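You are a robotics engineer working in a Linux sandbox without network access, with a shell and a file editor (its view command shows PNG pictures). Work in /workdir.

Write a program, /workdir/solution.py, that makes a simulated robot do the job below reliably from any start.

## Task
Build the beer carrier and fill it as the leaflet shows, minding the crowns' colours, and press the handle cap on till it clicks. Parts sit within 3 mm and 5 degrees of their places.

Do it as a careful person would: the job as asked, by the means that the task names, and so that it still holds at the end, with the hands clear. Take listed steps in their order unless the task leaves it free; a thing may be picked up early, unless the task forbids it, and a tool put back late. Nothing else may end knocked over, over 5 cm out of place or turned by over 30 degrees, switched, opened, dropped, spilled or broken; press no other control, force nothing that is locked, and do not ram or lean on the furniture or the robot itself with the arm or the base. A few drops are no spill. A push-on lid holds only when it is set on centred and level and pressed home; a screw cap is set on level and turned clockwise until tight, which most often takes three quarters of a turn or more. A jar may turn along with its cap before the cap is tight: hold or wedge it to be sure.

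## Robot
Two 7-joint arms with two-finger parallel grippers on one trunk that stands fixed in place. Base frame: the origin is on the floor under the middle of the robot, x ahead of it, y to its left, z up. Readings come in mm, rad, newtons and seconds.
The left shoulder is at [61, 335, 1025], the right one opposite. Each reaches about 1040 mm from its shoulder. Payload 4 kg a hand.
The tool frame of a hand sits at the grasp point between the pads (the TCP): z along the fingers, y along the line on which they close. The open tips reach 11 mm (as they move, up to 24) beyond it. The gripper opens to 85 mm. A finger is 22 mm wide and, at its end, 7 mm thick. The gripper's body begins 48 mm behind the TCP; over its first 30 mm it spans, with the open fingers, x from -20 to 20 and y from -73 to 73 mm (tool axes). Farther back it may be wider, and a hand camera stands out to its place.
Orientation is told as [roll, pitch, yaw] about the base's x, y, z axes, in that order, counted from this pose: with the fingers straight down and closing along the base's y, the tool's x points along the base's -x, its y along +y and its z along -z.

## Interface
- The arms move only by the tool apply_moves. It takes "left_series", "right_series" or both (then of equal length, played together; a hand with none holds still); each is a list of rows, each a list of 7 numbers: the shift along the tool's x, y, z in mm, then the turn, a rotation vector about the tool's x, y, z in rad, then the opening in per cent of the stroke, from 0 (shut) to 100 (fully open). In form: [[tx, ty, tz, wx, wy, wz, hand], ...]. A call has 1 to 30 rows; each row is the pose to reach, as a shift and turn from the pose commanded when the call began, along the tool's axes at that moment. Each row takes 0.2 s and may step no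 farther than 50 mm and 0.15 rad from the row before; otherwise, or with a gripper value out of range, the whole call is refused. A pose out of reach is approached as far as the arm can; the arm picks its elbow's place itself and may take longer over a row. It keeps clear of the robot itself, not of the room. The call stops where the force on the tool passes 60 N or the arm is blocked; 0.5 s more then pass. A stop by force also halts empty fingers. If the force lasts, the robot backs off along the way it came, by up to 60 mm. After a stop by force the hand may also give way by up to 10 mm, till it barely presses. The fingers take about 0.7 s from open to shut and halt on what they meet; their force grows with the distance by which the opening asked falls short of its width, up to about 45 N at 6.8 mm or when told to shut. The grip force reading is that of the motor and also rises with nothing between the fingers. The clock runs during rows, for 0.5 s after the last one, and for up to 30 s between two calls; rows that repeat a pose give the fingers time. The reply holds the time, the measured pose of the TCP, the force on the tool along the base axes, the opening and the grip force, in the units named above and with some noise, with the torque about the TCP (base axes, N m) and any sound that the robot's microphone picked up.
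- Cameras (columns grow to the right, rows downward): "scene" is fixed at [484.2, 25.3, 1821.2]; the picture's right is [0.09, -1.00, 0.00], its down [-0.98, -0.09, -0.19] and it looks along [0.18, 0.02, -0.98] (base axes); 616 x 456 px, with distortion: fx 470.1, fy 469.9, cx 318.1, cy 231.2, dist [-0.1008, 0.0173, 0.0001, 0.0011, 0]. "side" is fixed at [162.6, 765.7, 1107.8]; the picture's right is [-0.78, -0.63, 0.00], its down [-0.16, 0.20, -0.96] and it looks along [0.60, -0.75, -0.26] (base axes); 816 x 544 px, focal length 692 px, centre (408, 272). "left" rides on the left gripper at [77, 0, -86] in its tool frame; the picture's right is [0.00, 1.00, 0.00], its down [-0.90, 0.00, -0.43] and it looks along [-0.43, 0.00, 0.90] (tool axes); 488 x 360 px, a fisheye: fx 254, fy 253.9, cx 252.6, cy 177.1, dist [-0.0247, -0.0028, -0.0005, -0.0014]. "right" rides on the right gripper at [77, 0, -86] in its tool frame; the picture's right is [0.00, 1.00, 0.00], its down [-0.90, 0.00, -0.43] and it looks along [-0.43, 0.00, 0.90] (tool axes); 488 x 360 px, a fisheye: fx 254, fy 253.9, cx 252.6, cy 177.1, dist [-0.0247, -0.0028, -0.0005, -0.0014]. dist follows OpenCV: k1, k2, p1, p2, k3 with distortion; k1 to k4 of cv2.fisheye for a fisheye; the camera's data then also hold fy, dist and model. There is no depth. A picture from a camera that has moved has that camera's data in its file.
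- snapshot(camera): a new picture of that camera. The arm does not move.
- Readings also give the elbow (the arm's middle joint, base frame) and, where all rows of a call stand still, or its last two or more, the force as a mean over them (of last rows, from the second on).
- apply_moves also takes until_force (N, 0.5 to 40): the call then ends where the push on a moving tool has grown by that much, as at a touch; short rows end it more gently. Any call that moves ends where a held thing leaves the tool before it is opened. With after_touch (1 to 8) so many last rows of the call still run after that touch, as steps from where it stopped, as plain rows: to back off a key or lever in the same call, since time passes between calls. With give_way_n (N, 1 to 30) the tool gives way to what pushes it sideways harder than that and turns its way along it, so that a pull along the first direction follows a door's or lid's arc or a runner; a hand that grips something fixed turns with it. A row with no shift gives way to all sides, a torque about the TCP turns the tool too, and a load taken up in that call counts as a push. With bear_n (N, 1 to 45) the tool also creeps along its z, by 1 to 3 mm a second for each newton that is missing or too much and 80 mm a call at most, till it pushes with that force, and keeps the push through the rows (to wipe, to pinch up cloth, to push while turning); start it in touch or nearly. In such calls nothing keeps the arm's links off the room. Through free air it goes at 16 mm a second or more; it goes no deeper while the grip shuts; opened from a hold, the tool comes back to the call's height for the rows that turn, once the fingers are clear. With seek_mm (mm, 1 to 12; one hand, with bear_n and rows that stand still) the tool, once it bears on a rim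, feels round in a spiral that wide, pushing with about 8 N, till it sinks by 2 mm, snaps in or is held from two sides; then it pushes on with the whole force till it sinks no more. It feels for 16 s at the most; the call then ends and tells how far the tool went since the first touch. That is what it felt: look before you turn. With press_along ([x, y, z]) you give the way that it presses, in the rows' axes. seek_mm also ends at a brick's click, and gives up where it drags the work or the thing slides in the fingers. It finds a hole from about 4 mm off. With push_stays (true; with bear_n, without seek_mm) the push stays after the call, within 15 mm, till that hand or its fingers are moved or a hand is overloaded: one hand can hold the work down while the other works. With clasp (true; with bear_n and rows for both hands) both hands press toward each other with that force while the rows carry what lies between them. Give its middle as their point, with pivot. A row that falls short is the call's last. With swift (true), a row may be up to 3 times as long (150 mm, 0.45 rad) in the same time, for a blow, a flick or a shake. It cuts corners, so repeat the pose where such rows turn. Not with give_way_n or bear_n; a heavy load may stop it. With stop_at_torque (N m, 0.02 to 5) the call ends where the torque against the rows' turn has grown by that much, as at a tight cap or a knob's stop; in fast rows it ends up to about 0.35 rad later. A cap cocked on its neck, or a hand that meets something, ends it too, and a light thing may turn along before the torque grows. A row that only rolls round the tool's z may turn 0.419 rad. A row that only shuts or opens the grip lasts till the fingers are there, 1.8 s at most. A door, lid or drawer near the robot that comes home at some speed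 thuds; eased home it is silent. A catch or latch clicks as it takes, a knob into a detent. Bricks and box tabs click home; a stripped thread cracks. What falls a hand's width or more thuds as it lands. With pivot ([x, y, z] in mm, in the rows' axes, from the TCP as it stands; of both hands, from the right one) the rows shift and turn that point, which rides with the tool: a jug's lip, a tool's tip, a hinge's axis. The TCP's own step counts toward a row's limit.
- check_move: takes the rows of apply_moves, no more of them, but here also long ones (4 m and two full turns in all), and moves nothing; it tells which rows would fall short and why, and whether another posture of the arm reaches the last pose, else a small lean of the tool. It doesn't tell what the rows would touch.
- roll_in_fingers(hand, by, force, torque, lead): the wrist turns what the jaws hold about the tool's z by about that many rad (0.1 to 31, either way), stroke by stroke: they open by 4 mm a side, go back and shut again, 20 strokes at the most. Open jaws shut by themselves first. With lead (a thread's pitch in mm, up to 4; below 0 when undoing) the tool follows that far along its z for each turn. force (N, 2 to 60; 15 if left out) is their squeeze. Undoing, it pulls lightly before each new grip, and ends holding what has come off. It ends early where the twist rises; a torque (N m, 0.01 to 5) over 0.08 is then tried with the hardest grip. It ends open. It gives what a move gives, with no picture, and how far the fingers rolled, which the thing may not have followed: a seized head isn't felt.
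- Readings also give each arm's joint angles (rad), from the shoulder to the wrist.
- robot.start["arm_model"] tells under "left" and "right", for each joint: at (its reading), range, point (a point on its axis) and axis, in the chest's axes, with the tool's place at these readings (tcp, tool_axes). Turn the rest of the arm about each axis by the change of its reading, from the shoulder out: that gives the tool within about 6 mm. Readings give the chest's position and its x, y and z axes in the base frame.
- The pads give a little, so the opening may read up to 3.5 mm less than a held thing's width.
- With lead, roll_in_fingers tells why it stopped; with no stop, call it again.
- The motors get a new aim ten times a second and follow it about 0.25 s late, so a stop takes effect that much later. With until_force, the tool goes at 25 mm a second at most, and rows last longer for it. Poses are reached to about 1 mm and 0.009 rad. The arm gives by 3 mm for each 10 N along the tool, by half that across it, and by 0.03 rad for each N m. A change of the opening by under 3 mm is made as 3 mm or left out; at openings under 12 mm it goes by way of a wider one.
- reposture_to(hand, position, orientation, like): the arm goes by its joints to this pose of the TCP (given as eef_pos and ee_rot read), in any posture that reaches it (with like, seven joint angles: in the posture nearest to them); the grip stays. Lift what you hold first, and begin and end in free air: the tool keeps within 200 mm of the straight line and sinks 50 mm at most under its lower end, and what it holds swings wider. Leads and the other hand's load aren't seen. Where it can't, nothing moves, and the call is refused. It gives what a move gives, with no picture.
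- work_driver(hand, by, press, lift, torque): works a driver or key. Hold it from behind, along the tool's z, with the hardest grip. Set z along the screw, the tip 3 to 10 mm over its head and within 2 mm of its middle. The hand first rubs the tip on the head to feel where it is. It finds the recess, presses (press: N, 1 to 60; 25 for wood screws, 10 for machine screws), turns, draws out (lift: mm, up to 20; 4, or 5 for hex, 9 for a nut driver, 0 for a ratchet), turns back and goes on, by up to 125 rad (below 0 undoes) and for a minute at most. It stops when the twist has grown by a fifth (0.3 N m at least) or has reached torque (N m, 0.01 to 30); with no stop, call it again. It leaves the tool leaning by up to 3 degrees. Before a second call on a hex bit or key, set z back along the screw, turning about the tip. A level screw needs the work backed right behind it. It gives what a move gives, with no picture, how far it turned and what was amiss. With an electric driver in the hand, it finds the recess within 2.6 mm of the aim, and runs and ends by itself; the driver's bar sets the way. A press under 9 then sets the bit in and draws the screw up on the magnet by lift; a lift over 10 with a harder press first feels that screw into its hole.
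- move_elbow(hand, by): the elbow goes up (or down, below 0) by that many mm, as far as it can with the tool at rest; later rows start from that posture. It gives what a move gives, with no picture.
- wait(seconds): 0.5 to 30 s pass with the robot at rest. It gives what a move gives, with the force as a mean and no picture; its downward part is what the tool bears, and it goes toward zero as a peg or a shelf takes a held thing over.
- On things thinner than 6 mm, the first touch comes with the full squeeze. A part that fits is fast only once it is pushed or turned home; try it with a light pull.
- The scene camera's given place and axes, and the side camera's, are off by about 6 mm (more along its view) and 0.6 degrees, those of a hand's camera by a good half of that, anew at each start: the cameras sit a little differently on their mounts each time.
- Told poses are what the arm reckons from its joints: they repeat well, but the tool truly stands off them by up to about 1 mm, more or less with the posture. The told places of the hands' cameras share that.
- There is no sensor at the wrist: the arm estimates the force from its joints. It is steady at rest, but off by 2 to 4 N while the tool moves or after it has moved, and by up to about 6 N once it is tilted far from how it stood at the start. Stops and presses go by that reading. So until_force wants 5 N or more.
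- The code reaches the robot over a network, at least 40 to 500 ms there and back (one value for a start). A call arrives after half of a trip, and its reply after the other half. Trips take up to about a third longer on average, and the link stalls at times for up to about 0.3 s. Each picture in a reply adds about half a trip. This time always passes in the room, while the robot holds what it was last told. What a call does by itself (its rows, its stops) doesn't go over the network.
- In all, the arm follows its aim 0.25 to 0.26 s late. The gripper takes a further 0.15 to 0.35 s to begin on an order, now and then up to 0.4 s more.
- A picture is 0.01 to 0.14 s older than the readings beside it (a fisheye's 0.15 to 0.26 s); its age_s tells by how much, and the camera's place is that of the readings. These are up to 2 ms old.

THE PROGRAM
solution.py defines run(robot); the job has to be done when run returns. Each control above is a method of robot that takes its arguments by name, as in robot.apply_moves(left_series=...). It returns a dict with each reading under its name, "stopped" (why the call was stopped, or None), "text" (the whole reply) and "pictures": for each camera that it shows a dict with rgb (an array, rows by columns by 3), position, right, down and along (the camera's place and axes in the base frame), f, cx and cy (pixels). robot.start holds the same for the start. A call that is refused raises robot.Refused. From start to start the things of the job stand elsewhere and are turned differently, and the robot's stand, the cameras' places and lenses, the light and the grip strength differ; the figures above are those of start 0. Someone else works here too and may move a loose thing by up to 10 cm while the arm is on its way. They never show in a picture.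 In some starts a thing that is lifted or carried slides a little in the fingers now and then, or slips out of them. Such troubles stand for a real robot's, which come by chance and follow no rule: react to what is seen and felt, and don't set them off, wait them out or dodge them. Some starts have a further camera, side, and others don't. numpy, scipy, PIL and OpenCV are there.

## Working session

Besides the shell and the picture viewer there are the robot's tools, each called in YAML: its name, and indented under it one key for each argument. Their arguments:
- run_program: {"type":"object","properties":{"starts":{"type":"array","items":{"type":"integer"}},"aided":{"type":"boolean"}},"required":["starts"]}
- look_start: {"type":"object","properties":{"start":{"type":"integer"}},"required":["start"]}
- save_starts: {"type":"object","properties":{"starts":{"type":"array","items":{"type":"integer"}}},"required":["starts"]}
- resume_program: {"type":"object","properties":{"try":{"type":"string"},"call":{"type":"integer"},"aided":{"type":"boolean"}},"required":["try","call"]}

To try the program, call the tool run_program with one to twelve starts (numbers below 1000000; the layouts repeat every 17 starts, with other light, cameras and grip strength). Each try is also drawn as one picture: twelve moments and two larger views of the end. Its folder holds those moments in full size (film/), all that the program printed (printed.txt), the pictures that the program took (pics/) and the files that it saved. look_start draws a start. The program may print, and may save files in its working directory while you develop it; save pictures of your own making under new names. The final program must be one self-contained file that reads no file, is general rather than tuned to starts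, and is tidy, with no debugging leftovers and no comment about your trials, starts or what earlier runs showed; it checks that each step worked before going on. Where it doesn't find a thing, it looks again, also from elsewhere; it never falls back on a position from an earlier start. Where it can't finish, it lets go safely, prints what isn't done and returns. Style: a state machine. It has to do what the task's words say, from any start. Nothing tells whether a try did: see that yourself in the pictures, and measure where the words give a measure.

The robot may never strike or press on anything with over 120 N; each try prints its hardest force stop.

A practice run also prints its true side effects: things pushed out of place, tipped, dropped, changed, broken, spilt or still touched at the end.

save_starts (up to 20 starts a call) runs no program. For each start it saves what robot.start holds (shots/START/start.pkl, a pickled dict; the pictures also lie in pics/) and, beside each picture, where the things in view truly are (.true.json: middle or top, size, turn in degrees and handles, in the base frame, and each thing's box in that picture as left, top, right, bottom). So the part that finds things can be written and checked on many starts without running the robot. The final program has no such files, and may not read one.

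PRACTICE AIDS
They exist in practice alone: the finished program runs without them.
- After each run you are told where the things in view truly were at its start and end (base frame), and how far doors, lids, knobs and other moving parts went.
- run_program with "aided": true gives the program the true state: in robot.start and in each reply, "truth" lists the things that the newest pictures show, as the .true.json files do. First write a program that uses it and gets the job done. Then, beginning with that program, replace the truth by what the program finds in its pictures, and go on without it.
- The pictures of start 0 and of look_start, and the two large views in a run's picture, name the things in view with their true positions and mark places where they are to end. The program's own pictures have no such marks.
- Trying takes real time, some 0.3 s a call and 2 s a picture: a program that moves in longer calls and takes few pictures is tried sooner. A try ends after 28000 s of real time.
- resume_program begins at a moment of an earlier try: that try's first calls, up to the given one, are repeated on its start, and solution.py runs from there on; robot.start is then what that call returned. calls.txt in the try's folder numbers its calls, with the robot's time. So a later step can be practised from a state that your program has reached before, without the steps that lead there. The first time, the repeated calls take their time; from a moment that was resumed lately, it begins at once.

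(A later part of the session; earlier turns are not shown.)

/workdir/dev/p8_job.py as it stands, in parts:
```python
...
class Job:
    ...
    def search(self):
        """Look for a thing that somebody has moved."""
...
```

View /workdir/runs/009_start24/film.png

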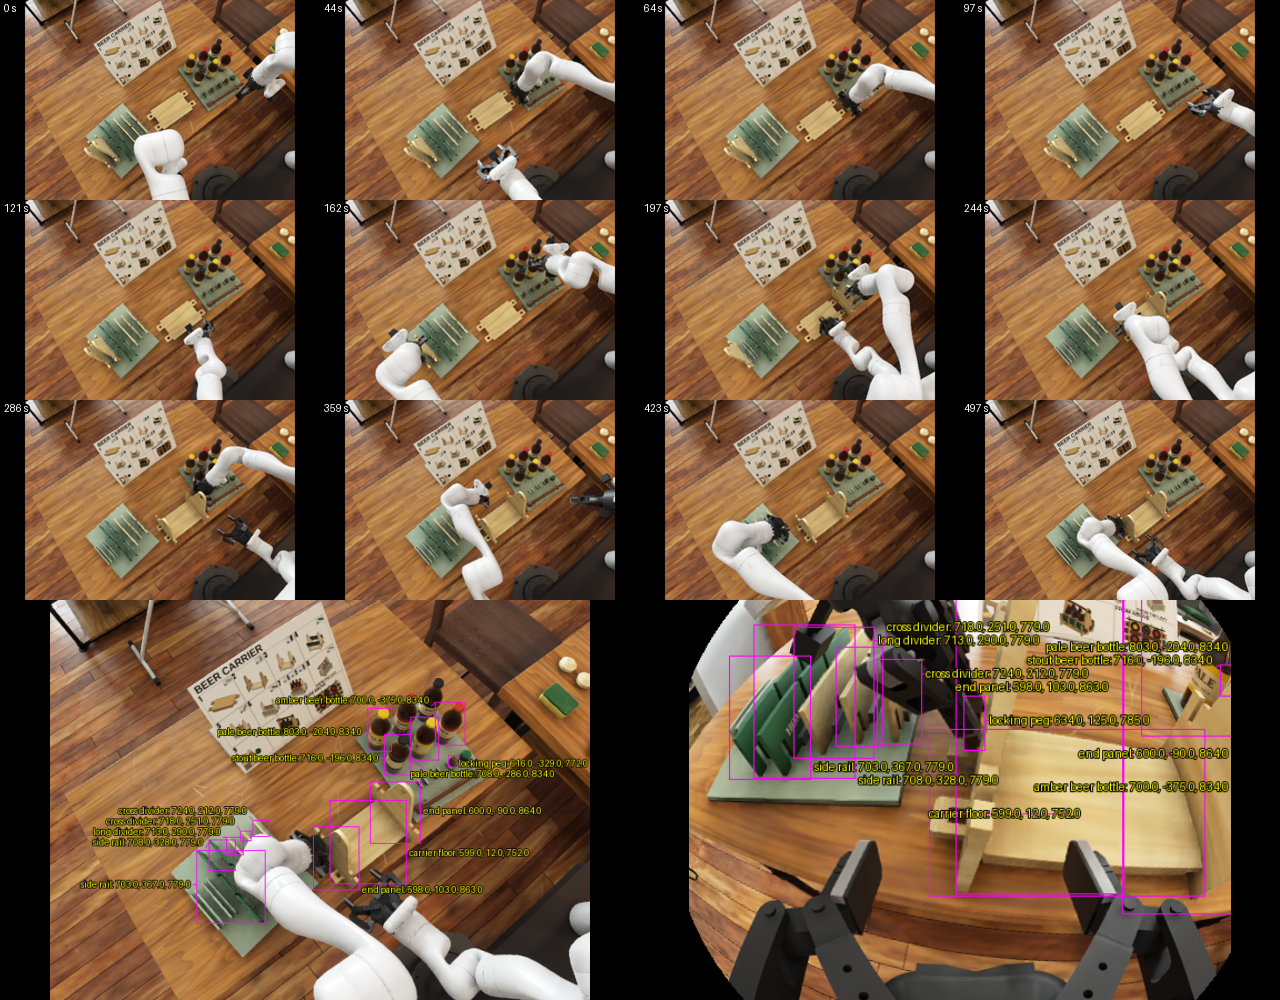

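```bash
cd /workdir; n=$(grep -n "PRINT check: the far side" runs/009_start5/log.txt | cut -d: -f1); sed -n "$((n-17)),$((n+22))p" runs/009_start5/log.txt | cut -c1-225; echo ......; n=$(grep -n "PRINT check: the yellow" runs/009_start5/log.txt | cut -d: -f1); sed -n "$((n-16)),\$p" runs/009_start5/log.txt | cut -c1-225
```

```text
  #273 apply l t614 [686.9 371.4 802.3] F [-1.1, 1.0, 1.5] M [-0.05, -0.19, -0.18] gap 6.0 rows 2 [0. 0. 0.]  
  #274 apply l t618 [687.1 371.8 877.5] F [1.3, -0.6, -0.8] M [0.08, 0.24, -0.25] gap 6.0 rows 10 [ 19.3  -0.  -72.5] {'until_force': 30} 
== carry @274 t618 far side rail
  #275 repos l t623 [665.4  24.5 951.4] F [1.5, 0.6, -0.4] M [0.01, 0.36, -0.23] gap 6.0   
  #276 repos l t624 [665.8  24.3 901.8] F [1.4, -0.5, 1.7] M [0.03, 0.33, -0.18] gap 6.0   
== align @276 t624 far side rail
  #277 repos r t627 [450.5  25.8 857.1] F [1.6, 1.7, -2.4] M [-0.03, -0.41, -0.23] gap 85.1   
  FIT 0280_38 floor moved [-0.7 0.1 0.1 | 0.0 -0.0 0.2] 0.84/204 0.91/417 ; side rail moved [0.2 0.2 -0.7 | -0.3 0.1 -0.0] 0.98/58 0.97/102 cpu 1.2
  #281 apply l t631 [665.2  25.7 901.6] F [1.1, -0.2, 0.8] M [-0.09, 0.23, -0.26] gap 6.0 rows 1 [-0.5  0.5  0.5] {'until_force': 10} 
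== lower @281 t631 far side rail
  #282 apply l t637 [665.4  25.  833.4] F [0.2, -0.6, 5.8] M [0.07, 0.41, -0.33] gap 6.0 rows 29 [-18.5   0.4  69.1] {'until_force': 10} 
  short [ 0.32 -0.39  0.54]
== release @282 t637 far side rail
  #283 apply l t639 [665.3  25.1 833.4] F [1.7, -1.0, 1.3] M [0.06, 0.38, -0.2] gap 22.1 rows 2 [0. 0. 0.]  
  #284 apply l t641 [664.3  36.9 873.5] F [1.8, 0.1, 1.9] M [0.05, 0.36, -0.25] gap 22.1 rows 6 [  0.   0. -45.]  
== check @284 t641 far side rail
  FIT 0287_39 floor moved [0.3 -0.3 0.1 | 0.1 0.0 -0.1] 0.91/240 0.92/407 ; side rail moved [-7.1 0.6 1.7 | 0.6 -0.0 -0.4] 0.83/146 0.84/86 cpu 1.3
PRINT check: the far side rail sits 6.8 mm off
  placed far side rail [-6.6 0.8 1.6 | 0.6 0.0 -0.3] floor [597.75  25.03 739.66] rpy [ 0.1   0.1  -0.11]
== regrip @287 t642 far side rail
  #288 apply l t651 [664.7  25.4 873.8] F [0.9, 0.0, 2.1] M [0.12, 0.22, -0.22] gap 22.1 rows 30 [10.8 -0.1  2.5] {'until_force': 12} 
  #289 apply l t658 [665.6  15.  874.2] F [0.8, -0.2, 0.2] M [0.09, 0.25, -0.2] gap 22.1 rows 30 [ 4.2 10.2  0.6] {'until_force': 12} 
  #290 apply l t663 [662.2   9.6 873.4] F [0.2, 0.9, 1.8] M [-0.27, 0.13, -0.24] gap 22.1 rows 26 [-7.7 -2.1 37.7] {'until_force': 12} 
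     | left hand out of reach, approached as far as the arm can: row 19 (row 19: joint 4 at its end (1 is at the shoulder); short by 3.0 mm and 0.035 rad)
  #291 apply l t665 [662.2   9.7 873.2] F [0.2, 0.9, 1.7] M [-0.28, 0.12, -0.24] gap 0.0 rows 2 [0. 0. 0.]  
  #292 apply l t666 [662.2   9.7 873.2] F [0.2, 0.9, 1.7] M [-0.28, 0.13, -0.25] gap 22.1 rows 2 [0. 0. 0.]  
  #293 apply l t668 [660.2   8.  885.6] F [0.1, -0.2, 1.0] M [-0.01, 0.12, -0.2] gap 22.1 rows 3 [  0.   0. -40.]  
     | left hand out of reach, approached as far as the arm can: row 2 (row 2: joint 4 at its end (1 is at the shoulder); short by 14.0 mm and 0.0 rad)
PRINT regrip: the fingers did not shut on what they should
== choose @293 t668 
  plan far side rail left part 2 grip 1 cost 1.0
== fetch @293 t668 far side rail
  #294 repos l t679 [665.6  31.2 883.6] F [1.6, -0.9, 0.7] M [0.13, 0.3, -0.34] gap 22.1   
  TRUTH #296 side rail at [666.0, 24.0, 810.0] off [ 2.  6. -1.] yaw -90.0 tilt 0
  FIT 0296_40 side rail moved [6.0 -0.3 0.5 | 0.2 0.2 0.4] 0.93/183 cpu 0.2
  #297 apply l t683 [665.   24.1 835.7] F [0.4, -0.8, 1.6] M [0.14, 0.29, -0.11] gap 22.1 rows 9 [-5.9 -0.4 47.9] {'until_force': 12} 
  #298 apply l t685 [665.1  24.2 835.7] F [0.7, -0.7, 1.5] M [0.14, 0.3, -0.17] gap 6.0 rows 2 [0. 0. 0.]  
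  #299 apply l t689 [665.1  24.4 911.2] F [1.6, -0.3, 0.0] M [-0.04, 0.19, -0.3] gap 6.0 rows 10 [ 19.6   1.1 -72.4] {'until_force': 30} 
== carry @299 t689 far side rail
  #300 repos l t690 [665.2  24.2 902.2] F [1.2, 0.4, 0.1] M [-0.18, 0.11, -0.13] gap 6.0   
......
  #426 apply l t999 [ 370.6  430.6 1099.6] F [0.7, 0.4, 0.7] M [-0.2, 0.16, -0.26] gap 85.1 rows 2 [0. 0. 0.]  
  #427 repos l t1006 [493.6 277.3 983. ] F [0.0, -1.5, 2.1] M [0.39, 0.15, -0.34] gap 85.1   
  #428 repos l t1010 [535.  226.1 904.2] F [-0.2, -2.2, 1.9] M [0.28, 0.08, -0.2] gap 85.1   
  FIT 0431_57 floor moved [0.1 0.2 0.1 | -0.0 0.0 0.2] 0.91/548 0.91/426 ; bottle moved [2.3 -0.3 -1.5 | -0.3 -1.8 -0.1] 0.86/57 0.78/23 cpu 2.4
  #432 apply r t1015 [ 494.7   78.8 1022.6] F [1.9, -0.1, -5.1] M [0.04, 0.35, -0.03] gap 27.1 rows 1 [-2.1  0.3  1.5] {'until_force': 10} 
  FIT 0435_58 floor moved [-0.0 0.2 -0.0 | -0.0 0.0 0.0] 0.90/523 0.92/416 ; bottle moved [0.1 -0.1 -0.1 | 0.2 -0.2 0.1] 0.93/57 0.78/23 cpu 2.2
  #436 apply r t1025 [ 632.6   89.4 1013.1] F [1.2, -0.1, -5.3] M [-0.02, 0.26, 0.1] gap 27.1 rows 28 [ 27.4 134.9  21.5] {'until_force': 10} 
== lower @436 t1025 yellow bottle of the far row
  #437 apply r t1032 [632.4  89.1 939.5] F [0.8, -0.2, -4.2] M [-0.07, 0.09, -0.05] gap 27.1 rows 30 [-32.5   0.1  67.1] {'until_force': 10} 
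  #438 apply r t1034 [632.2  90.4 930.2] F [0.9, 0.5, 3.8] M [-0.21, 0.16, 0.01] gap 27.1 rows 6 [-6.5  0.  13.4] {'until_force': 10} 
  short [0.24 1.11 2.01]
== release @438 t1034 yellow bottle of the far row
  #439 apply r t1036 [632.3  90.6 930.2] F [0.8, -0.5, 0.8] M [-0.15, -0.07, 0.0] gap 50.4 rows 2 [0. 0. 0.]  
  #440 apply r t1038 [629.1  69.6 965.6] F [1.1, 0.1, 0.3] M [-0.21, 0.26, -0.11] gap 50.8 rows 6 [  0.   0. -45.]  
== check @440 t1038 yellow bottle of the far row
  FIT 0443_59 floor moved [-0.3 -0.4 -0.2 | -0.1 -0.0 -0.1] 0.89/600 0.85/615 ; bottle moved [0.9 2.3 -0.1 | -0.2 -0.0 0.0] 0.00/0 0.94/64 cpu 2.7
PRINT check: the yellow bottle of the far row sits 2.9 mm off
  placed yellow bottle of the far row [1.1 2.7 0.1 | -0.2 0.0 0.1] floor [597.91  24.98 739.5 ] rpy [0.06 0.18 0.17]
== regrip @443 t1039 yellow bottle of the far row
  #444 apply r t1049 [617.4  90.1 968.9] F [-2.2, -2.5, 3.8] M [0.01, -0.04, 0.11] gap 50.4 rows 30 [ 17.2 -13.9   6.5] {'until_force': 12} 
  #445 apply r t1052 [619.2  98.2 969.8] F [1.1, -0.4, 0.2] M [-0.17, 0.12, -0.06] gap 50.4 rows 12 [-1.3 -0.3 39.2] {'until_force': 12} STOP stopped in row 9 (right hand): the force on the tool changed by as much as was aske
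  #446 apply r t1053 [ 602.9   96.9 1005.7] F [0.4, 0.3, -0.1] M [-0.21, 0.07, -0.18] gap 50.4 rows 2 [  0.  -0. -40.]  
PRINT regrip: the fingers met something on their way in
== choose @446 t1053 
  plan yellow bottle of the far row right part 14 grip 2 cost 1.3
== fetch @446 t1053 yellow bottle of the far row
  #447 repos r t1056 [ 789.  -177.8  959.5] F [-0.6, -0.8, -0.6] M [0.11, 0.01, -0.06] gap 50.4   
  TRUTH #449 carrier floor at [587.0, 39.0, 752.0] off [-11.  14.   1.] yaw -99.0 tilt 0 ; end panel at [602.0, 140.0, 864.0] off [ 4. 13.  1.] yaw -9.0 tilt 0 ; end panel at [572.0, -62.0, 863.0] off [-27.  14.  -0.] yaw -9.
  FIT 0449_60 mat moved [-0.2 -0.3 0.2 | 0.0 0.1 -0.2] 0.87/544 cpu 0.9
  #450 apply r t1062 [ 808.7 -185.7  915.3] F [-0.2, 0.8, 0.8] M [-0.18, 0.0, 0.01] gap 50.4 rows 9 [ 0.7  0.8 50. ] {'until_force': 12} 
  #451 apply r t1063 [ 808.6 -185.3  915.3] F [0.1, 1.3, 1.0] M [-0.22, 0.02, -0.01] gap 26.5 rows 2 [0. 0. 0.]  
  #452 apply r t1065 [ 808.8 -185.1  949.8] F [0.3, 1.5, -5.5] M [-0.4, -0.15, -0.27] gap 26.5 rows 5 [ 14.1  -0.1 -32. ] {'until_force': 30} 
== carry @452 t1065 yellow bottle of the far row
PRINT carry: the right arm can't get there
== carry @452 t1065 yellow bottle of the far row
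PRINT carry: the right arm can't get there
== carry @452 t1065 yellow bottle of the far row
  #453 repos r t1068 [ 808.9 -184.9  999.8] F [-0.5, -0.4, -4.6] M [0.12, -0.15, -0.01] gap 26.5   
  #454 repos r t1071 [ 572.    13.7 1036.4] F [1.9, -0.1, -4.6] M [-0.07, 0.28, -0.1] gap 26.5   
  #455 repos r t1072 [ 493.3   80.5 1025.3] F [1.4, -0.3, -5.1] M [-0.11, 0.31, 0.11] gap 26.5   
== align @455 t1072 yellow bottle of the far row
  #456 repos l t1074 [549.5 234.  904.2] F [0.7, -1.4, 1.4] M [0.12, 0.07, -0.46] gap 85.1   
  FIT 0459_61 floor moved [-11.5 14.6 -0.1 | 0.0 0.0 -8.6] 0.88/565 0.82/572 ; bottle moved [0.3 -0.0 -2.0 | -0.0 -0.5 -0.0] 0.91/58 0.97/29 cpu 2.5
  #460 apply r t1080 [ 492.1  110.1 1023.2] F [0.8, -0.9, -5.3] M [-0.14, 0.08, 0.03] gap 26.5 rows 7 [ 22.3 -16.4  12.1] {'until_force': 10} 
  TRUTH #462 pale beer bottle at [632.0, 103.0, 849.0] off [-1.  9.  0.] yaw -43.0 tilt 0
  FIT 0463_62 floor moved [-0.3 0.2 0.2 | 0.0 0.0 -0.1] 0.88/542 0.87/547 ; bottle moved [-0.3 -0.0 0.1 | -0.1 -0.0 -0.0] 0.84/55 0.90/29 cpu 2.5
  #464 apply r t1091 [ 628.3  101.6 1015.1] F [-3.0, 1.7, -3.4] M [-0.16, 0.79, -0.13] gap 26.5 rows 28 [ 68.  114.9  39.2] {'until_force': 10} 
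== lower @464 t1091 yellow bottle of the far row
  #465 apply r t1094 [ 628.3  101.3 1006. ] F [-1.6, 1.5, -3.3] M [-0.14, 0.38, -0.07] gap 26.5 rows 30 [-31.    0.1  67.8] {'until_force': 10} STOP stopped in row 9 (right hand): the force on the tool changed by as much as w
  short [-3.24  1.89 76.74]
PRINT lower: the bottle does not go down into its seat
== back_out @465 t1094 yellow bottle of the far row
  #466 apply r t1100 [ 491.6  111.4 1024.3] F [1.5, 0.1, -4.3] M [-0.02, 0.23, -0.16] gap 26.5 rows 30 [ -63.7 -115.1  -47.9] {'until_force': 25} 
== align @466 t1100 yellow bottle of the far row
  #467 repos l t1103 [496.4 213.5 904.3] F [-0.1, -1.7, 3.4] M [0.49, 0.27, -0.32] gap 85.1   
  TRUTH #469 carrier floor at [616.0, 46.0, 752.0] off [30.  6.  0.] yaw -112.0 tilt 0 ; end panel at [654.0, 141.0, 863.0] off [52.  1. -0.] yaw -21.0 tilt 0 ; end panel at [579.0, -49.0, 863.0] off [ 8. 12. -0.] yaw -21.0 t
  FIT 0470_63 floor moved [0.0 0.0 0.0 | 0.0 0.0 0.0] 0.28/564 0.32/555 ; bottle moved [0.0 0.0 0.0 | 0.0 0.0 0.0] 0.42/53 0.21/29 cpu 2.7
PRINT align: the floor is not where it was
```

```bash
cd /workdir; n=$(grep -n "PRINT lower: the bottle" runs/009_start21/log.txt | head -1 | cut -d: -f1); sed -n "$((n-16)),$((n+28))p" runs/009_start21/log.txt | cut -c1-215; echo ....; grep -B12 -A8 "TRUTH #154" runs/009_start21/log.txt | cut -c1-200
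```

```text
  #432 apply r t1063 [ 706.6 -186.3  915. ] F [0.3, -0.3, 1.0] M [-0.04, 0.02, 0.17] gap 26.8 rows 2 [0. 0. 0.]  
  #433 apply r t1065 [ 706.4 -187.   950.5] F [0.8, -0.3, -4.3] M [0.02, 0.11, 0.09] gap 26.8 rows 5 [  7.2  -0.  -34.2] {'until_force': 30} 
== carry @433 t1065 black bottle of the far row
  #434 repos r t1069 [ 499.9 -130.3 1170.4] F [-0.2, -1.5, -4.7] M [0.21, 0.01, 0.1] gap 26.8   
  #435 repos r t1070 [ 481.9   39.1 1025.2] F [0.5, -1.1, -3.8] M [0.15, -0.09, 0.15] gap 26.8   
== align @435 t1070 black bottle of the far row
  #436 repos l t1072 [522.7 207.9 905.2] F [-0.4, 0.8, 0.5] M [-0.51, 0.04, 0.24] gap 84.8   
  TRUTH #438 amber beer bottle at [708.0, -368.0, 834.0] off [-3. -1.  1.] yaw -89.0 tilt 0
  FIT 0439_58 floor moved [-0.9 0.4 0.1 | -0.0 0.0 -0.1] 0.92/638 0.89/699 ; bottle moved [4.4 0.4 -2.3 | -0.1 -2.6 -0.0] 0.92/61 0.84/57 cpu 2.7
  #440 apply r t1078 [ 480.9   36.9 1022.8] F [-0.1, 0.1, -5.0] M [0.09, -0.04, 0.25] gap 26.8 rows 2 [-3.3 -1.   2.5] {'until_force': 10} 
  FIT 0443_59 floor moved [0.1 -0.1 -0.0 | 0.0 0.0 0.0] 0.92/631 0.88/661 ; bottle moved [3.8 0.4 -4.8 | -0.3 -0.8 -0.1] 0.62/55 0.78/59 cpu 2.9
  #444 apply r t1090 [ 619.9   33.2 1008.1] F [-1.0, -1.3, -5.0] M [0.17, -0.09, 0.15] gap 26.8 rows 28 [-29.4 136.2   6.1] {'until_force': 10} 
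== lower @444 t1090 black bottle of the far row
  #445 apply r t1096 [619.5  33.2 933.9] F [0.0, -0.7, -5.0] M [0.13, -0.03, 0.27] gap 26.8 rows 30 [-20.2   0.4  71.8] {'until_force': 10} 
  #446 apply r t1098 [619.7  33.4 931.3] F [-0.3, -0.6, -2.4] M [0.19, -0.08, 0.19] gap 26.8 rows 6 [-4.   0.1 14.4] {'until_force': 10} STOP stopped in row 5 (right hand): the force on the tool changed by as much a
  short [0.45 0.04 8.75]
PRINT lower: the bottle does not go down into its seat
== back_out @446 t1098 black bottle of the far row
  #447 apply r t1105 [ 550.3   33.4 1012.4] F [0.6, 0.1, -6.3] M [0.13, 0.01, 0.15] gap 26.8 rows 30 [ 33.5 -68.7 -74.6] {'until_force': 25} 
  #448 apply r t1109 [ 481.1   33.8 1016.3] F [0.8, -0.3, -4.4] M [0.12, 0.09, 0.17] gap 26.8 rows 14 [ 12.5 -68.2  -0.2] {'until_force': 25} 
== align @448 t1109 black bottle of the far row
  #449 repos l t1110 [537.9 216.4 905.1] F [-1.7, 1.3, -2.6] M [-1.0, -0.12, 0.33] gap 84.8   
  TRUTH #451 stout beer bottle at [481.0, 36.0, 935.0] off [-0. -3. -8.] yaw -98.0 tilt 3 ; amber beer bottle at [708.0, -368.0, 834.0] off [-3. -1.  1.] yaw -89.0 tilt 0
  FIT 0452_60 floor moved [0.4 0.1 -0.2 | -0.0 -0.0 0.1] 0.91/608 0.92/672 ; bottle moved [0.2 0.2 -0.1 | 0.1 -0.1 0.0] 0.51/72 0.81/59 cpu 2.8
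  #453 apply r t1116 [ 481.5   33.5 1016.4] F [0.6, -0.4, -4.5] M [0.14, 0.07, 0.13] gap 26.8 rows 1 [-0.3  0.2  0.3] {'until_force': 10} 
  TRUTH #455 stout beer bottle at [481.0, 36.0, 935.0] off [-0. -4. -8.] yaw -98.0 tilt 3 ; amber beer bottle at [708.0, -368.0, 834.0] off [-3. -1.  1.] yaw -89.0 tilt 0
  FIT 0456_61 floor moved [0.1 0.0 -0.1 | -0.0 -0.0 0.0] 0.90/608 0.93/672 ; bottle moved [-0.0 0.1 -0.0 | -0.1 -0.3 -0.0] 0.51/73 0.80/60 cpu 2.8
  #457 apply r t1128 [ 619.9   33.6 1007.3] F [0.2, -0.5, -5.7] M [-0.13, -0.04, 0.15] gap 26.8 rows 28 [-25.  136.4   0.8] {'until_force': 10} 
== lower @457 t1128 black bottle of the far row
  #458 apply r t1134 [619.5  33.5 932.9] F [-0.2, -1.1, -4.7] M [0.15, -0.07, 0.21] gap 26.8 rows 30 [-20.7   0.5  71.7] {'until_force': 10} 
  #459 apply r t1136 [620.   33.  931.2] F [-0.2, 0.3, -1.9] M [0.09, 0.03, 0.19] gap 26.8 rows 6 [-4.1  0.1 14.3] {'until_force': 10} STOP stopped in row 5 (right hand): the force on the tool changed by as much as 
  short [0.49 0.43 9.15]
PRINT lower: the bottle does not go down into its seat
== back_out @459 t1136 black bottle of the far row
  #460 apply r t1143 [ 550.5   33.6 1012.3] F [0.3, -0.9, -4.7] M [0.18, -0.07, 0.12] gap 26.8 rows 30 [ 33.8 -68.8 -74. ] {'until_force': 25} 
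  #461 apply r t1147 [ 481.3   33.5 1016.2] F [1.2, -1.1, -4.3] M [0.27, 0.02, 0.13] gap 26.8 rows 14 [ 12.5 -68.3  -0.1] {'until_force': 25} 
== align @461 t1147 black bottle of the far row
  #462 repos l t1152 [342.2 155.8 904.8] F [0.5, 0.0, 0.4] M [-0.1, 0.07, 0.14] gap 84.8   
  #463 repos l t1156 [336.9  94.8 814.4] F [-0.6, 1.0, -0.1] M [-0.41, 0.01, 0.07] gap 84.8   
  #464 reposture_to REFUSED it found no way there; nothing moved
  #465 repos l t1161 [321.   58.7 971.5] F [-1.1, -0.2, 0.0] M [-0.28, -0.1, 0.27] gap 84.8   
  #466 repos l t1168 [ 252.4   41.  1069.9] F [0.3, 0.6, -0.2] M [-0.49, 0.0, -0.1] gap 84.8   
  #467 repos l t1172 [424.4  22.3 887.9] F [0.3, 1.3, -1.5] M [-0.87, 0.03, -0.13] gap 84.8   
  TRUTH #469 stout beer bottle at [481.0, 36.0, 935.0] off [-1. -3. -8.] yaw -98.0 tilt 3 ; amber beer bottle at [708.0, -368.0, 834.0] off [-3. -1.  1.] yaw -89.0 tilt 0
  FIT 0470_62 floor moved [-0.6 0.3 -0.1 | 0.0 0.0 0.0] 0.94/588 0.93/669 ; bottle moved [-8.2 -0.2 7.3 | 0.2 3.4 0.0] 0.81/62 0.89/57 cpu 2.4
....
== align @143 t344 near right peg
  #144 repos l t346 [ 447.9 -107.9  789.6] F [1.0, 2.5, -1.4] M [-0.65, -0.08, 0.04] gap 85.3   
  FIT 0147_23 floor moved [-0.0 0.2 -0.2 | -0.0 0.0 0.0] 0.90/321 0.88/122 ; peg moved [8.1 0.3 -7.9 | -0.2 -0.1 0.0] 1.00/3 0.64/28 cpu 1.0
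  #148 apply r t350 [548.2 -95.7 816.8] F [0.6, -3.3, 0.9] M [0.07, -0.07, 0.16] gap 22.1 rows 3 [-8.2 -0.4  8.1] {'until_force': 10} 
  #149 apply r t352 [547.9 -91.2 812.6] F [1.0, -2.4, -0.3] M [-0.03, -0.07, 0.17] gap 22.1 rows 2 [-1.7  0.   5.4] {'until_force': 10} 
== lower @149 t352 near right peg
  #150 apply r t355 [548.2 -91.7 792.9] F [0.3, -0.2, 0.6] M [0.02, 0.08, 0.12] gap 22.1 rows 11 [12.3  0.1 23.5] {'until_force': 10} STOP stopped in row 11 (right hand): the force on the tool changed
  short [ 0.03 -0.32  3.33]
== release @150 t355 near right peg
  #151 apply r t356 [548.4 -91.7 792.9] F [0.6, 0.0, 0.1] M [0.01, 0.06, 0.12] gap 32.8 rows 2 [0. 0. 0.]  
  #152 apply r t358 [ 548.5 -112.9  832.8] F [0.7, -0.9, -1.7] M [0.17, 0.11, -0.02] gap 32.8 rows 6 [  0.   0. -45.]  
== check @152 t358 near right peg
  TRUTH #154 carrier floor at [585.0, 38.0, 752.0] off [ 2. 11.  1.] yaw -91.0 tilt 0 ; end panel at [585.0, 140.0, 863.0] off [ 3. 12.  0.] yaw -1.0 tilt 0 ; end panel at [584.0, -64.0, 864.0] off [ 
  FIT 0155_24 floor moved [1.2 10.8 -0.0 | -0.0 -0.0 -0.8] 0.94/324 0.90/140 ; peg moved [-0.4 11.5 0.2 | 0.3 0.0 -0.1] 1.00/36 1.00/36 cpu 1.1
  placed near right peg [-0.2 0.3 0.1 | 0.4 0.0 0.7] floor [583.68  37.38 738.9 ] rpy [ 0.1   0.27 -0.3 ]
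== choose @155 t360 
  plan far left peg, stood on the table left part 8 grip 5 cost 1.8
== fetch @155 t360 far left peg, stood on the table
  #156 apply l t365 [ 447.6 -108.   789.8] F [0.7, 2.1, -2.1] M [-0.61, -0.14, 0.08] gap 22.9 rows 2 [0. 0. 0.]  
  #157 repos r t368 [ 369.5 -430.3 1100.2] F [0.9, -0.4, 0.1] M [0.21, 0.22, -0.01] gap 32.8   
  #158 repos l t372 [ 520.7 -167.6  846.2] F [1.2, -0.1, -1.3] M [-0.4, -0.04, 0.21] gap 22.9   
```

```bash
cd /workdir; cat > dev/slides.py <<'E'
import re,sys,glob
for d in sorted(glob.glob(f'/workdir/runs/{sys.argv[1]}*')):
    st=''; out=[]; n=0
    for l in open(d+'/log.txt'):
        if l.startswith('=='): st=l.split()[1]; n+= st=='fetch'
        if l.startswith('  FIT') and st in('align','thread') and ' ; ' in l:
            m=re.search(r'; (.*) moved \[(.*) \| (.*)\]',l); t=[float(x) for x in m[2].split()]; r=[float(x) for x in m[3].split()]
            if max(map(abs,t))>3 or max(map(abs,r))>2.5: out.append(f'{l.split()[1][:4]} {m[1]} {t[0]},{t[2]} r{r[1]}')
    print(d[-11:],n,'fetches:',' | '.join(out))
E
python3 dev/slides.py 00[789]
```

```text
/007_start0 1 fetches: 
/007_start2 12 fetches: 0356 cross divider 3.1,2.0 r0.2
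/007_start5 0 fetches: 
/007_start9 0 fetches: 
/008_start0 14 fetches: 0380 cross divider 1.9,1.0 r-3.6 | 0446 bottle 2.2,-3.2 r-1.0
/008_start2 21 fetches: 
/008_start5 1 fetches: 
/008_start9 0 fetches: 
/009_start0 7 fetches: 
009_start18 7 fetches: 
009_start20 7 fetches: 
009_start21 18 fetches: 0147 peg 8.1,-7.9 r-0.1 | 0358 cross divider 1.3,1.3 r-4.0 | 0439 bottle 4.4,-2.3 r-2.6 | 0443 bottle 3.8,-4.8 r-0.8 | 0470 bottle -8.2,7.3 r3.4
009_start23 1 fetches: 
009_start24 6 fetches: 0206 peg 6.9,1.1 r-3.3 | 0232 peg -2.4,-4.5 r-0.1
/009_start5 16 fetches: 
/009_start9 5 fetches: 
```

```bash
cd /workdir; cat dev/p4_fitting.py; sed -n '/^class Thing/,$p' dev/p2_solids.py; cat dev/fc.py
```

```text
# ----------------------------------------------------------------------------
# Fitting solids to the edges in pictures
# ----------------------------------------------------------------------------

PROFILE_STEP = 0.5
MOUNT_PLAY = (3.0, 3.0, 5.0, 0.006, 0.006, 0.006)
VIEW_PLAY = (0.4, 0.4, 0.4, 0.0015, 0.0015, 0.0015)


def visible_edges(view, thing, scenery):
    """The thing's edge samples that the view shows, and which of them are on its outline."""
    rows, eye = thing.solid.edges, view.pose[:3, 3]
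    sight = unit(apply(inverse(thing.pose), eye) - rows[:, :3])
    faces = np.c_[(sight * rows[:, 6:9]).sum(1), (sight * rows[:, 9:12]).sum(1)] > 0
    outline = faces[:, 0] != faces[:, 1]
    seen = outline | (faces[:, 0] & (rows[:, 12] > 0))
    rows, outline, sight = rows[seen], outline[seen], sight[seen]
    seen = view.shows(view.project(apply(thing.pose, rows[:, :3])))
    lifted = apply(thing.pose, rows[:, :3] + 0.15 * (rows[:, 6:9] + rows[:, 9:12]) + 0.3 * sight)
    for other in [thing] + [t for t in scenery if t is not thing]:
        if seen.any():
            seen[seen] = ~other.blocks(lifted[seen], eye)
    return rows[seen], outline[seen]


class EdgeMatch:
    """The visible edge samples of one thing in one view, with the picture's contrast across them."""

    def __init__(self, view, thing, scenery):
        self.view, self.thing = view, thing
        rows, outline = visible_edges(view, thing, view.hands + scenery)
        pixels = view.project(apply(thing.pose, rows[:, :3]))
        along = view.project(apply(thing.pose, rows[:, :3] + 0.5 * rows[:, 3:6])) - pixels
        keep = np.linalg.norm(along, axis=1) > 0.06
        along = unit(along)
        normal = np.c_[-along[:, 1], along[:, 0]]
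        keep &= ~self.crowded(pixels, along, normal, outline)
        self.local, self.pixels, self.along, self.normal = rows[keep, :3], pixels[keep], along[keep], normal[keep]
        self.outline, self.count = outline[keep], int(keep.sum())

    @staticmethod
    def crowded(pixels, along, normal, outline):
        """Samples so close beside a parallel edge that the two blur into one."""
        across = np.abs(normal @ pixels.T - (normal * pixels).sum(1)[:, None])
        beside = (np.abs(along @ pixels.T - (along * pixels).sum(1)[:, None]) < 4) & (np.abs(along @ along.T) > 0.95)
        differs = outline[None] != outline[:, None]
        return (beside & (across < 2.5) & (across > 0.6) & (differs | (across > 1.2))).any(1)

    def read_profiles(self, reach):
        """Edges are placed in linear light, where blur does not shift them, and rated as they look."""
        self.steps = np.arange(-reach, reach + 0.01, PROFILE_STEP)
        wide = np.arange(-reach - 1, reach + 1.01, PROFILE_STEP)
        line = self.pixels[:, None] + wide[:, None] * self.normal[:, None]
        light = np.maximum(sum(self.view.light(line + s * self.along[:, None]) for s in (-1.2, 0, 1.2)) / 3, 0)
        colour = 255 * light ** (1 / GAMMA)
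        size, look = (np.linalg.norm(c[:, 4:] - c[:, :-4] + c[:, 3:-1] - c[:, 1:-3], axis=-1) / 3
                      for c in (light, colour))
        look = look * np.sqrt(130 / (colour[:, 2:-2].mean(-1) + 30))
        nearby = cv2.dilate(look.astype(np.float32), np.ones((1, 11), np.uint8))[:, 1:-1]
        before, here, after, look = size[:, :-2], size[:, 1:-1], size[:, 2:], look[:, 1:-1]
        peak = (here >= before) & (here > after) & (look > 3.0) & (look > 0.4 * nearby)
        bend = np.minimum(before - 2 * here + after, -1e-9)
        self.places = self.steps[1:-1] + PROFILE_STEP * np.clip((before - after) / (2 * bend), -0.5, 0.5)
        self.strength = peak * look ** 2 / (look ** 2 + 9.0 ** 2)
        return self

    def slopes(self):
        """Normal offsets at the present poses, and their change with the thing's and the camera's pose."""
        to_camera = inverse(self.view.pose) @ self.thing.pose
        local = apply(to_camera, self.local)
        pixels = self.view.pixels(local)
        moved = self.view.pixels(local[:, None] + 0.05 * np.eye(3))
        by_camera = ((moved - pixels[:, None]) * self.normal[:, None]).sum(-1) / 0.05
        by_thing = by_camera @ to_camera[:3, :3]
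        return (((pixels - self.pixels) * self.normal).sum(1),
                np.c_[by_thing, np.cross(self.local, by_thing)],
                -np.c_[by_camera, np.cross(local, by_camera)])

    def nearest(self, offsets, width):
        """For each sample the miss to the likeliest edge near the offset, and that edge's weight."""
        miss = self.places - offsets[:, None]
        weight = self.strength * np.exp(-0.5 * (miss / width) ** 2)
        best = weight.argmax(1)[:, None]
        return np.take_along_axis(miss, best, 1)[:, 0], np.take_along_axis(weight, best, 1)[:, 0]

    def evidence(self, width):
        """How much each place on the profiles looks like an edge, above that profile's average."""
        span = int(3 * width / PROFILE_STEP)
        padded = np.pad(self.strength, ((0, 0), (span + 1, span + 1))).astype(np.float32)
        spread = np.max([math.exp(-0.5 * ((i - span) * PROFILE_STEP / width) ** 2) * padded[:, i:i + len(self.steps)]
                         for i in range(2 * span + 1)], 0)
        return spread - spread.mean(1, keepdims=True)


def matches_of(views, things, scenery):
    found = [EdgeMatch(view, thing, scenery) for view in views for thing in things]
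    return [match for match in found if match.count >= 4]


def search(views, thing, scenery, spans, keep, width=1.3):
    """The likeliest poses of the thing with its riders on a grid; spans are half ranges at its pivot."""
    spans, frame = np.asarray(spans, float), thing.pose @ thing.pivot
    matches = matches_of(views, thing.family, scenery)
    if not matches:
        return []
    speeds = [m.slopes()[1] @ carried_over(inverse(frame) @ m.thing.pose) * spans for m in matches]
    sizes = np.abs(np.vstack(speeds))
    reach = float(np.clip(np.ceil(np.percentile(sizes.sum(1), 90)) + 3, 5, 60))
    counts = np.ceil(np.percentile(sizes, 90, axis=0) / (1.2 * width))
    while np.prod(2 * counts + 1) > 12000:
        counts, width = np.ceil(counts * 0.8 - 0.2), width / 0.8
    axes = [np.linspace(-1, 1, 2 * int(n) + 1) if n else np.zeros(1) for n in counts]
    grid = np.stack(np.meshgrid(*axes, indexing="ij"), -1).reshape(-1, 6).astype(np.float32)
    score, stride = np.zeros(len(grid), np.float32), math.ceil(len(sizes) / 900)
    for match, speed in zip(matches, speeds):
        table = np.pad(match.read_profiles(reach).evidence(width)[::stride], ((0, 0), (1, 1)))
        index = grid @ (speed[::stride].T / PROFILE_STEP).astype(np.float32) + (reach / PROFILE_STEP + 1.5)
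        score += table[np.arange(len(table)), np.clip(index.astype(np.int32), 0, table.shape[1] - 1)].sum(1)
    score -= 0.03 * score.max() * (grid ** 2).sum(1)
    peaks = []
    while len(peaks) < keep and np.isfinite(score).any():
        peaks.append(grid[score.argmax()] * spans)
        score[(np.abs(grid * spans - peaks[-1]) < np.repeat((2.0, 0.025), 3)).all(1)] = -np.inf
    return [frame @ nudge(peak) @ inverse(thing.pivot) for peak in peaks]


def sweep(views, thing, stances, corners, step=6.0, keep=5):
    """The likeliest poses of a thing and its riders: each stance is tried all over a level rectangle."""
    before, peaks = thing.pose, []
    low, high = np.array(corners, float)
    tiles = np.maximum(np.round((high - low) / 130), 1)
    size = (high - low) / tiles
    shifts = np.stack(np.meshgrid(*[np.arange(-s / 2, s / 2, step) for s in size], [0.0]), -1).reshape(-1, 3)
    for tile in itertools.product(*[range(int(n)) for n in tiles]):
        middle = shift(*(low + (np.array(tile) + 0.5) * size))
        for stance in stances:
            thing.move_to(middle @ stance)
            score = sum(outline_scores(view, thing.family, shifts) for view in views)
            for _ in range(2):
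                best = score.argmax()
                peaks.append((score[best], shift(*shifts[best]) @ thing.pose))
                score[np.linalg.norm(shifts - shifts[best], axis=1) < 15] = -np.inf
    thing.move_to(before)
    chosen = []
    for _, place in sorted(peaks, key=lambda peak: -peak[0]):
        gaps = [offset(place, other) for other in chosen]
        if len(chosen) < keep and all(np.linalg.norm(g[:3]) > 12 or np.linalg.norm(g[3:]) > 0.2 for g in gaps):
            chosen.append(place)
    return chosen


def outline_scores(view, things, shifts):
    """How well the things' outlines lie on edges of the view, for each shift."""
    points, ahead = [np.zeros((0, 3))], [np.zeros((0, 3))]
    for thing in things:
        rows, outline = visible_edges(view, thing, things)
        points.append(apply(thing.pose, rows[outline, :3]))
        ahead.append(apply(thing.pose, rows[outline, :3] + rows[outline, 3:6]))
    points, ahead = np.vstack(points), np.vstack(ahead)
    stride = max(1, math.ceil(len(points) / 130))
    points, ahead = points[::stride], ahead[::stride]
    along = view.project(ahead) - view.project(points)
    bins = np.round(np.arctan2(along[:, 1], along[:, 0]) * 8 / np.pi).astype(int) % 8
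    pixels = view.project(points + shifts[:, None])
    inside = view.shows(pixels)
    columns, rows = np.moveaxis(np.round(pixels).astype(int) * inside[..., None], -1, 0)
    return stride * (view.ridges[bins, rows, columns] * inside).sum(1)


def refine(views, things, scenery, view_play, mounts=None):
    """Least-squares fit of the things, each within its play, and of the views to the edges.

    With mounts (by camera name), these are fitted as well."""
    names = sorted({view.name for view in views}) if mounts is not None else []
    slots = {key: 6 * i + np.arange(6) for i, key in enumerate(list(things) + list(views) + names)}
    slack = {view: offset(view.told @ view.mount, view.pose) for view in views}

    def observe(slopes, miss, weight):
        index = np.concatenate([slots[key] for key in slopes])
        matrix = np.hstack(list(slopes.values()))
        normal[np.ix_(index, index)] += (matrix.T * weight) @ matrix
        right[index] += (matrix.T * weight) @ miss

    for width in (2.0, 1.2, 0.8) if view_play == VIEW_PLAY and not names else (3.0, 2.0, 1.2, 0.8):
        matches = [match.read_profiles(math.ceil(2 * width + 2)) for match in matches_of(views, things, scenery)]
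        for _ in range(3):
            normal, right = np.zeros((6 * len(slots),) * 2), np.zeros(6 * len(slots))
            for thing in things:
                slopes = {thing: carried_over(thing.pivot)}
                if thing.anchor in slots:
                    slopes[thing.anchor] = -carried_over(thing.seat @ thing.pivot)
                observe(slopes, offset(thing.pose @ thing.pivot, thing.expected @ thing.pivot),
                        1 / np.maximum(thing.play, 1e-4) ** 2)
            for view in views:
                observe({view: np.eye(6)}, -slack[view], 1 / np.square(view_play))
            for name in names:
                observe({name: np.eye(6)}, offset(mounts[name], np.eye(4)), 1 / np.square(MOUNT_PLAY))
            for match in matches:
                offsets, by_thing, by_camera = match.slopes()
                miss, weight = match.nearest(offsets, width)
                slopes = {match.thing: by_thing, match.view: by_camera, **({match.view.name: by_camera} if names else {})}
                observe(slopes, miss, weight / 1.0 ** 2)
            step = np.linalg.solve(normal, right)
            for thing in things:
                thing.pose = thing.pose @ nudge(step[slots[thing]])
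            for name in names:
                mounts[name] = mounts[name] @ nudge(step[slots[name]])
            for view in views:
                slack[view] += step[slots[view]]
                view.mount = mounts[view.name] if names else view.mount
                view.pose = view.told @ view.mount @ nudge(slack[view])


def agreement(views, things, scenery):
    """The share of the things' visible outline that lies on edges in the pictures, and its length."""
    weights = [m.read_profiles(4).nearest(np.zeros(m.count), 0.9)[1][m.outline] for m in matches_of(views, things, scenery)]
    weights = np.concatenate(weights + [np.zeros(0)])
    return (float(np.mean(weights > 0.25)) if len(weights) else 0.0), len(weights)


def support(views, things, scenery):
    """How many of the things' edge samples lie on edges in the pictures, less a share of those that don't."""
    return sum(m.read_profiles(4).nearest(np.zeros(m.count), 0.7)[1].sum() - 0.4 * m.count
               for m in matches_of(views, things, scenery))
class Thing:
    """A solid at a pose, and where it is expected: within its play of a seat on its anchor."""

    def __init__(self, name, solid, place=None):
        self.name, self.solid, self.pose = name, solid, np.eye(4) if place is None else place
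        self.anchor, self.riders = None, []
        self.seat, self.play, self.pivot = self.pose, np.zeros(6), np.eye(4)

    def rest_on(self, anchor, seat, play, pivot=np.eye(4)):
        """Without an anchor the seat is in the base frame; the play holds along and about the pivot's axes."""
        if self.anchor is not None:
            self.anchor.riders.remove(self)
        self.anchor, self.seat, self.play, self.pivot = anchor, seat, np.array(play, float), pivot
        if anchor is not None:
            anchor.riders.append(self)
        return self

    @property
    def expected(self):
        return self.seat if self.anchor is None else self.anchor.pose @ self.seat

    @property
    def family(self):
        return [self] + [thing for rider in self.riders for thing in rider.family]

    def move_to(self, place):
        change = place @ inverse(self.pose)
        for thing in self.family:
            moved = change @ thing.pose
            thing.pose = pose(moved[:3, 3], Rotation.from_matrix(moved[:3, :3]).as_matrix())

    def put(self, place):
        """Move it to a place and expect it there from now on, with its riders in their seats."""
        self.move_to(place)
        for rider in self.family[1:]:
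            rider.pose = rider.expected
        self.seat = self.pose if self.anchor is None else inverse(self.anchor.pose) @ self.pose

    def blocks(self, points, eye):
        back = inverse(self.pose)
        return self.solid.blocks(apply(back, points), apply(back, eye))

    def clearance(self, balls, within=30.0):
        """The least gap to any of the balls (rows of centre and radius), told up to a limit."""
        local = apply(inverse(self.pose), balls[:, :3])
        box = self.solid.box
        rough = np.linalg.norm(np.maximum(np.maximum(box[0] - local, local - box[1]), 0), axis=1) - balls[:, 3]
        near = rough < within
        return min(within, (self.solid.distance(local[near]) - balls[near, 3]).min()) if near.any() else within


def rectangle(u0, u1, v0, v1):
    return [(u0, v0), (u1, v0), (u1, v1), (u0, v1)]


def circle(radius, u=0.0, v=0.0, corners=32):
    angles = np.arange(corners) * 2 * np.pi / corners
    return np.c_[u + radius * np.cos(angles), v + radius * np.sin(angles)]


def mirrored(half):
    return list(half) + [(-u, v) for u, v in reversed(half) if u != 0]


def block(x0, x1, y0, y1, z0, z1):
    return Prism(rectangle(x0, x1, y0, y1), z0, z1)
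"""python3 fc.py run tag... : redo the fit and draw crops round the held part"""
import sys,glob
from harness import *
ims=[]
for tag in sys.argv[2:]:
    f=sorted(glob.glob(f'/workdir/runs/{sys.argv[1]}*/fit/{int(tag):04d}_*.pkl'))[0]
    sc,views,bases,k=load(f); before=[b.pose for b in bases]
    try: sc.follow(views,*bases,**k)
    except Trouble as e: print(tag,e)
    print(tag,' ; '.join(f'{b.name} {fmt(offset(p@b.pivot,b.pose@b.pivot))} '+' '.join('%.2f/%d'%agreement([v],b.family,sc.things) for v in views) for b,p in zip(bases,before)))
    b=bases[-1]
    for v in views:
        px=v.project(apply(b.pose,b.solid.skin[:,:3])); px=px[v.shows(px)]
        if not len(px): continue
        c=(px.min(0)+px.max(0))/2; r=max((px.max(0)-px.min(0)).max()/2+25,55); s=min(480/(2*r),5)
        im=np.pad(draw(v,[t for b_ in bases for t in b_.family],sc.things,s),((500,500),(500,500),(0,0))); x,y=(c*s+500).astype(int)
        im=im[y-240:y+240,x-240:x+240].copy(); cv2.putText(im,f'{tag} {v.name}',(5,18),0,.6,(0,255,255),2); ims.append(im)
sheet(ims,'/workdir/v/a.png',4)
```

```bash
cd /workdir/dev; python3 fc.py 009_start21 147 439 443; cp ../v/a.png ../v/b.png; python3 fc.py 009_start24 206 189; python3 - <<'E'
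import cv2,numpy as np
a=cv2.imread('/workdir/v/a.png');b=cv2.imread('/workdir/v/b.png');print(a.shape,b.shape)
w=max(a.shape[1],b.shape[1]); p=lambda x:np.pad(x,((0,0),(0,w-x.shape[1]),(0,0)))
cv2.imwrite('/workdir/v/c.png',np.vstack([p(b),p(a)]))
E
```

```text
147 floor [-0.0 0.2 -0.2 | -0.0 0.0 0.0] 0.90/321 0.88/122 ; peg [8.1 0.3 -7.9 | -0.2 -0.1 0.0] 1.00/3 0.64/28
439 floor [-0.9 0.4 0.1 | -0.0 0.0 -0.1] 0.92/638 0.89/699 ; bottle [4.4 0.4 -2.3 | -0.1 -2.6 -0.0] 0.92/61 0.84/57
443 floor [0.1 -0.1 -0.0 | 0.0 0.0 0.0] 0.92/631 0.88/661 ; bottle [3.8 0.4 -4.8 | -0.3 -0.8 -0.1] 0.62/55 0.78/59
206 floor [-1.2 -1.0 0.5 | -0.1 -0.0 -0.3] 0.89/111 0.95/412 ; peg [6.9 -0.2 1.1 | 0.3 -3.3 -0.1] 0.86/28 0.62/13
189 peg [-1.9 -4.3 0.3 | 0.0 0.0 1.8] 1.00/52
(480, 1920, 3) (960, 1920, 3)
```

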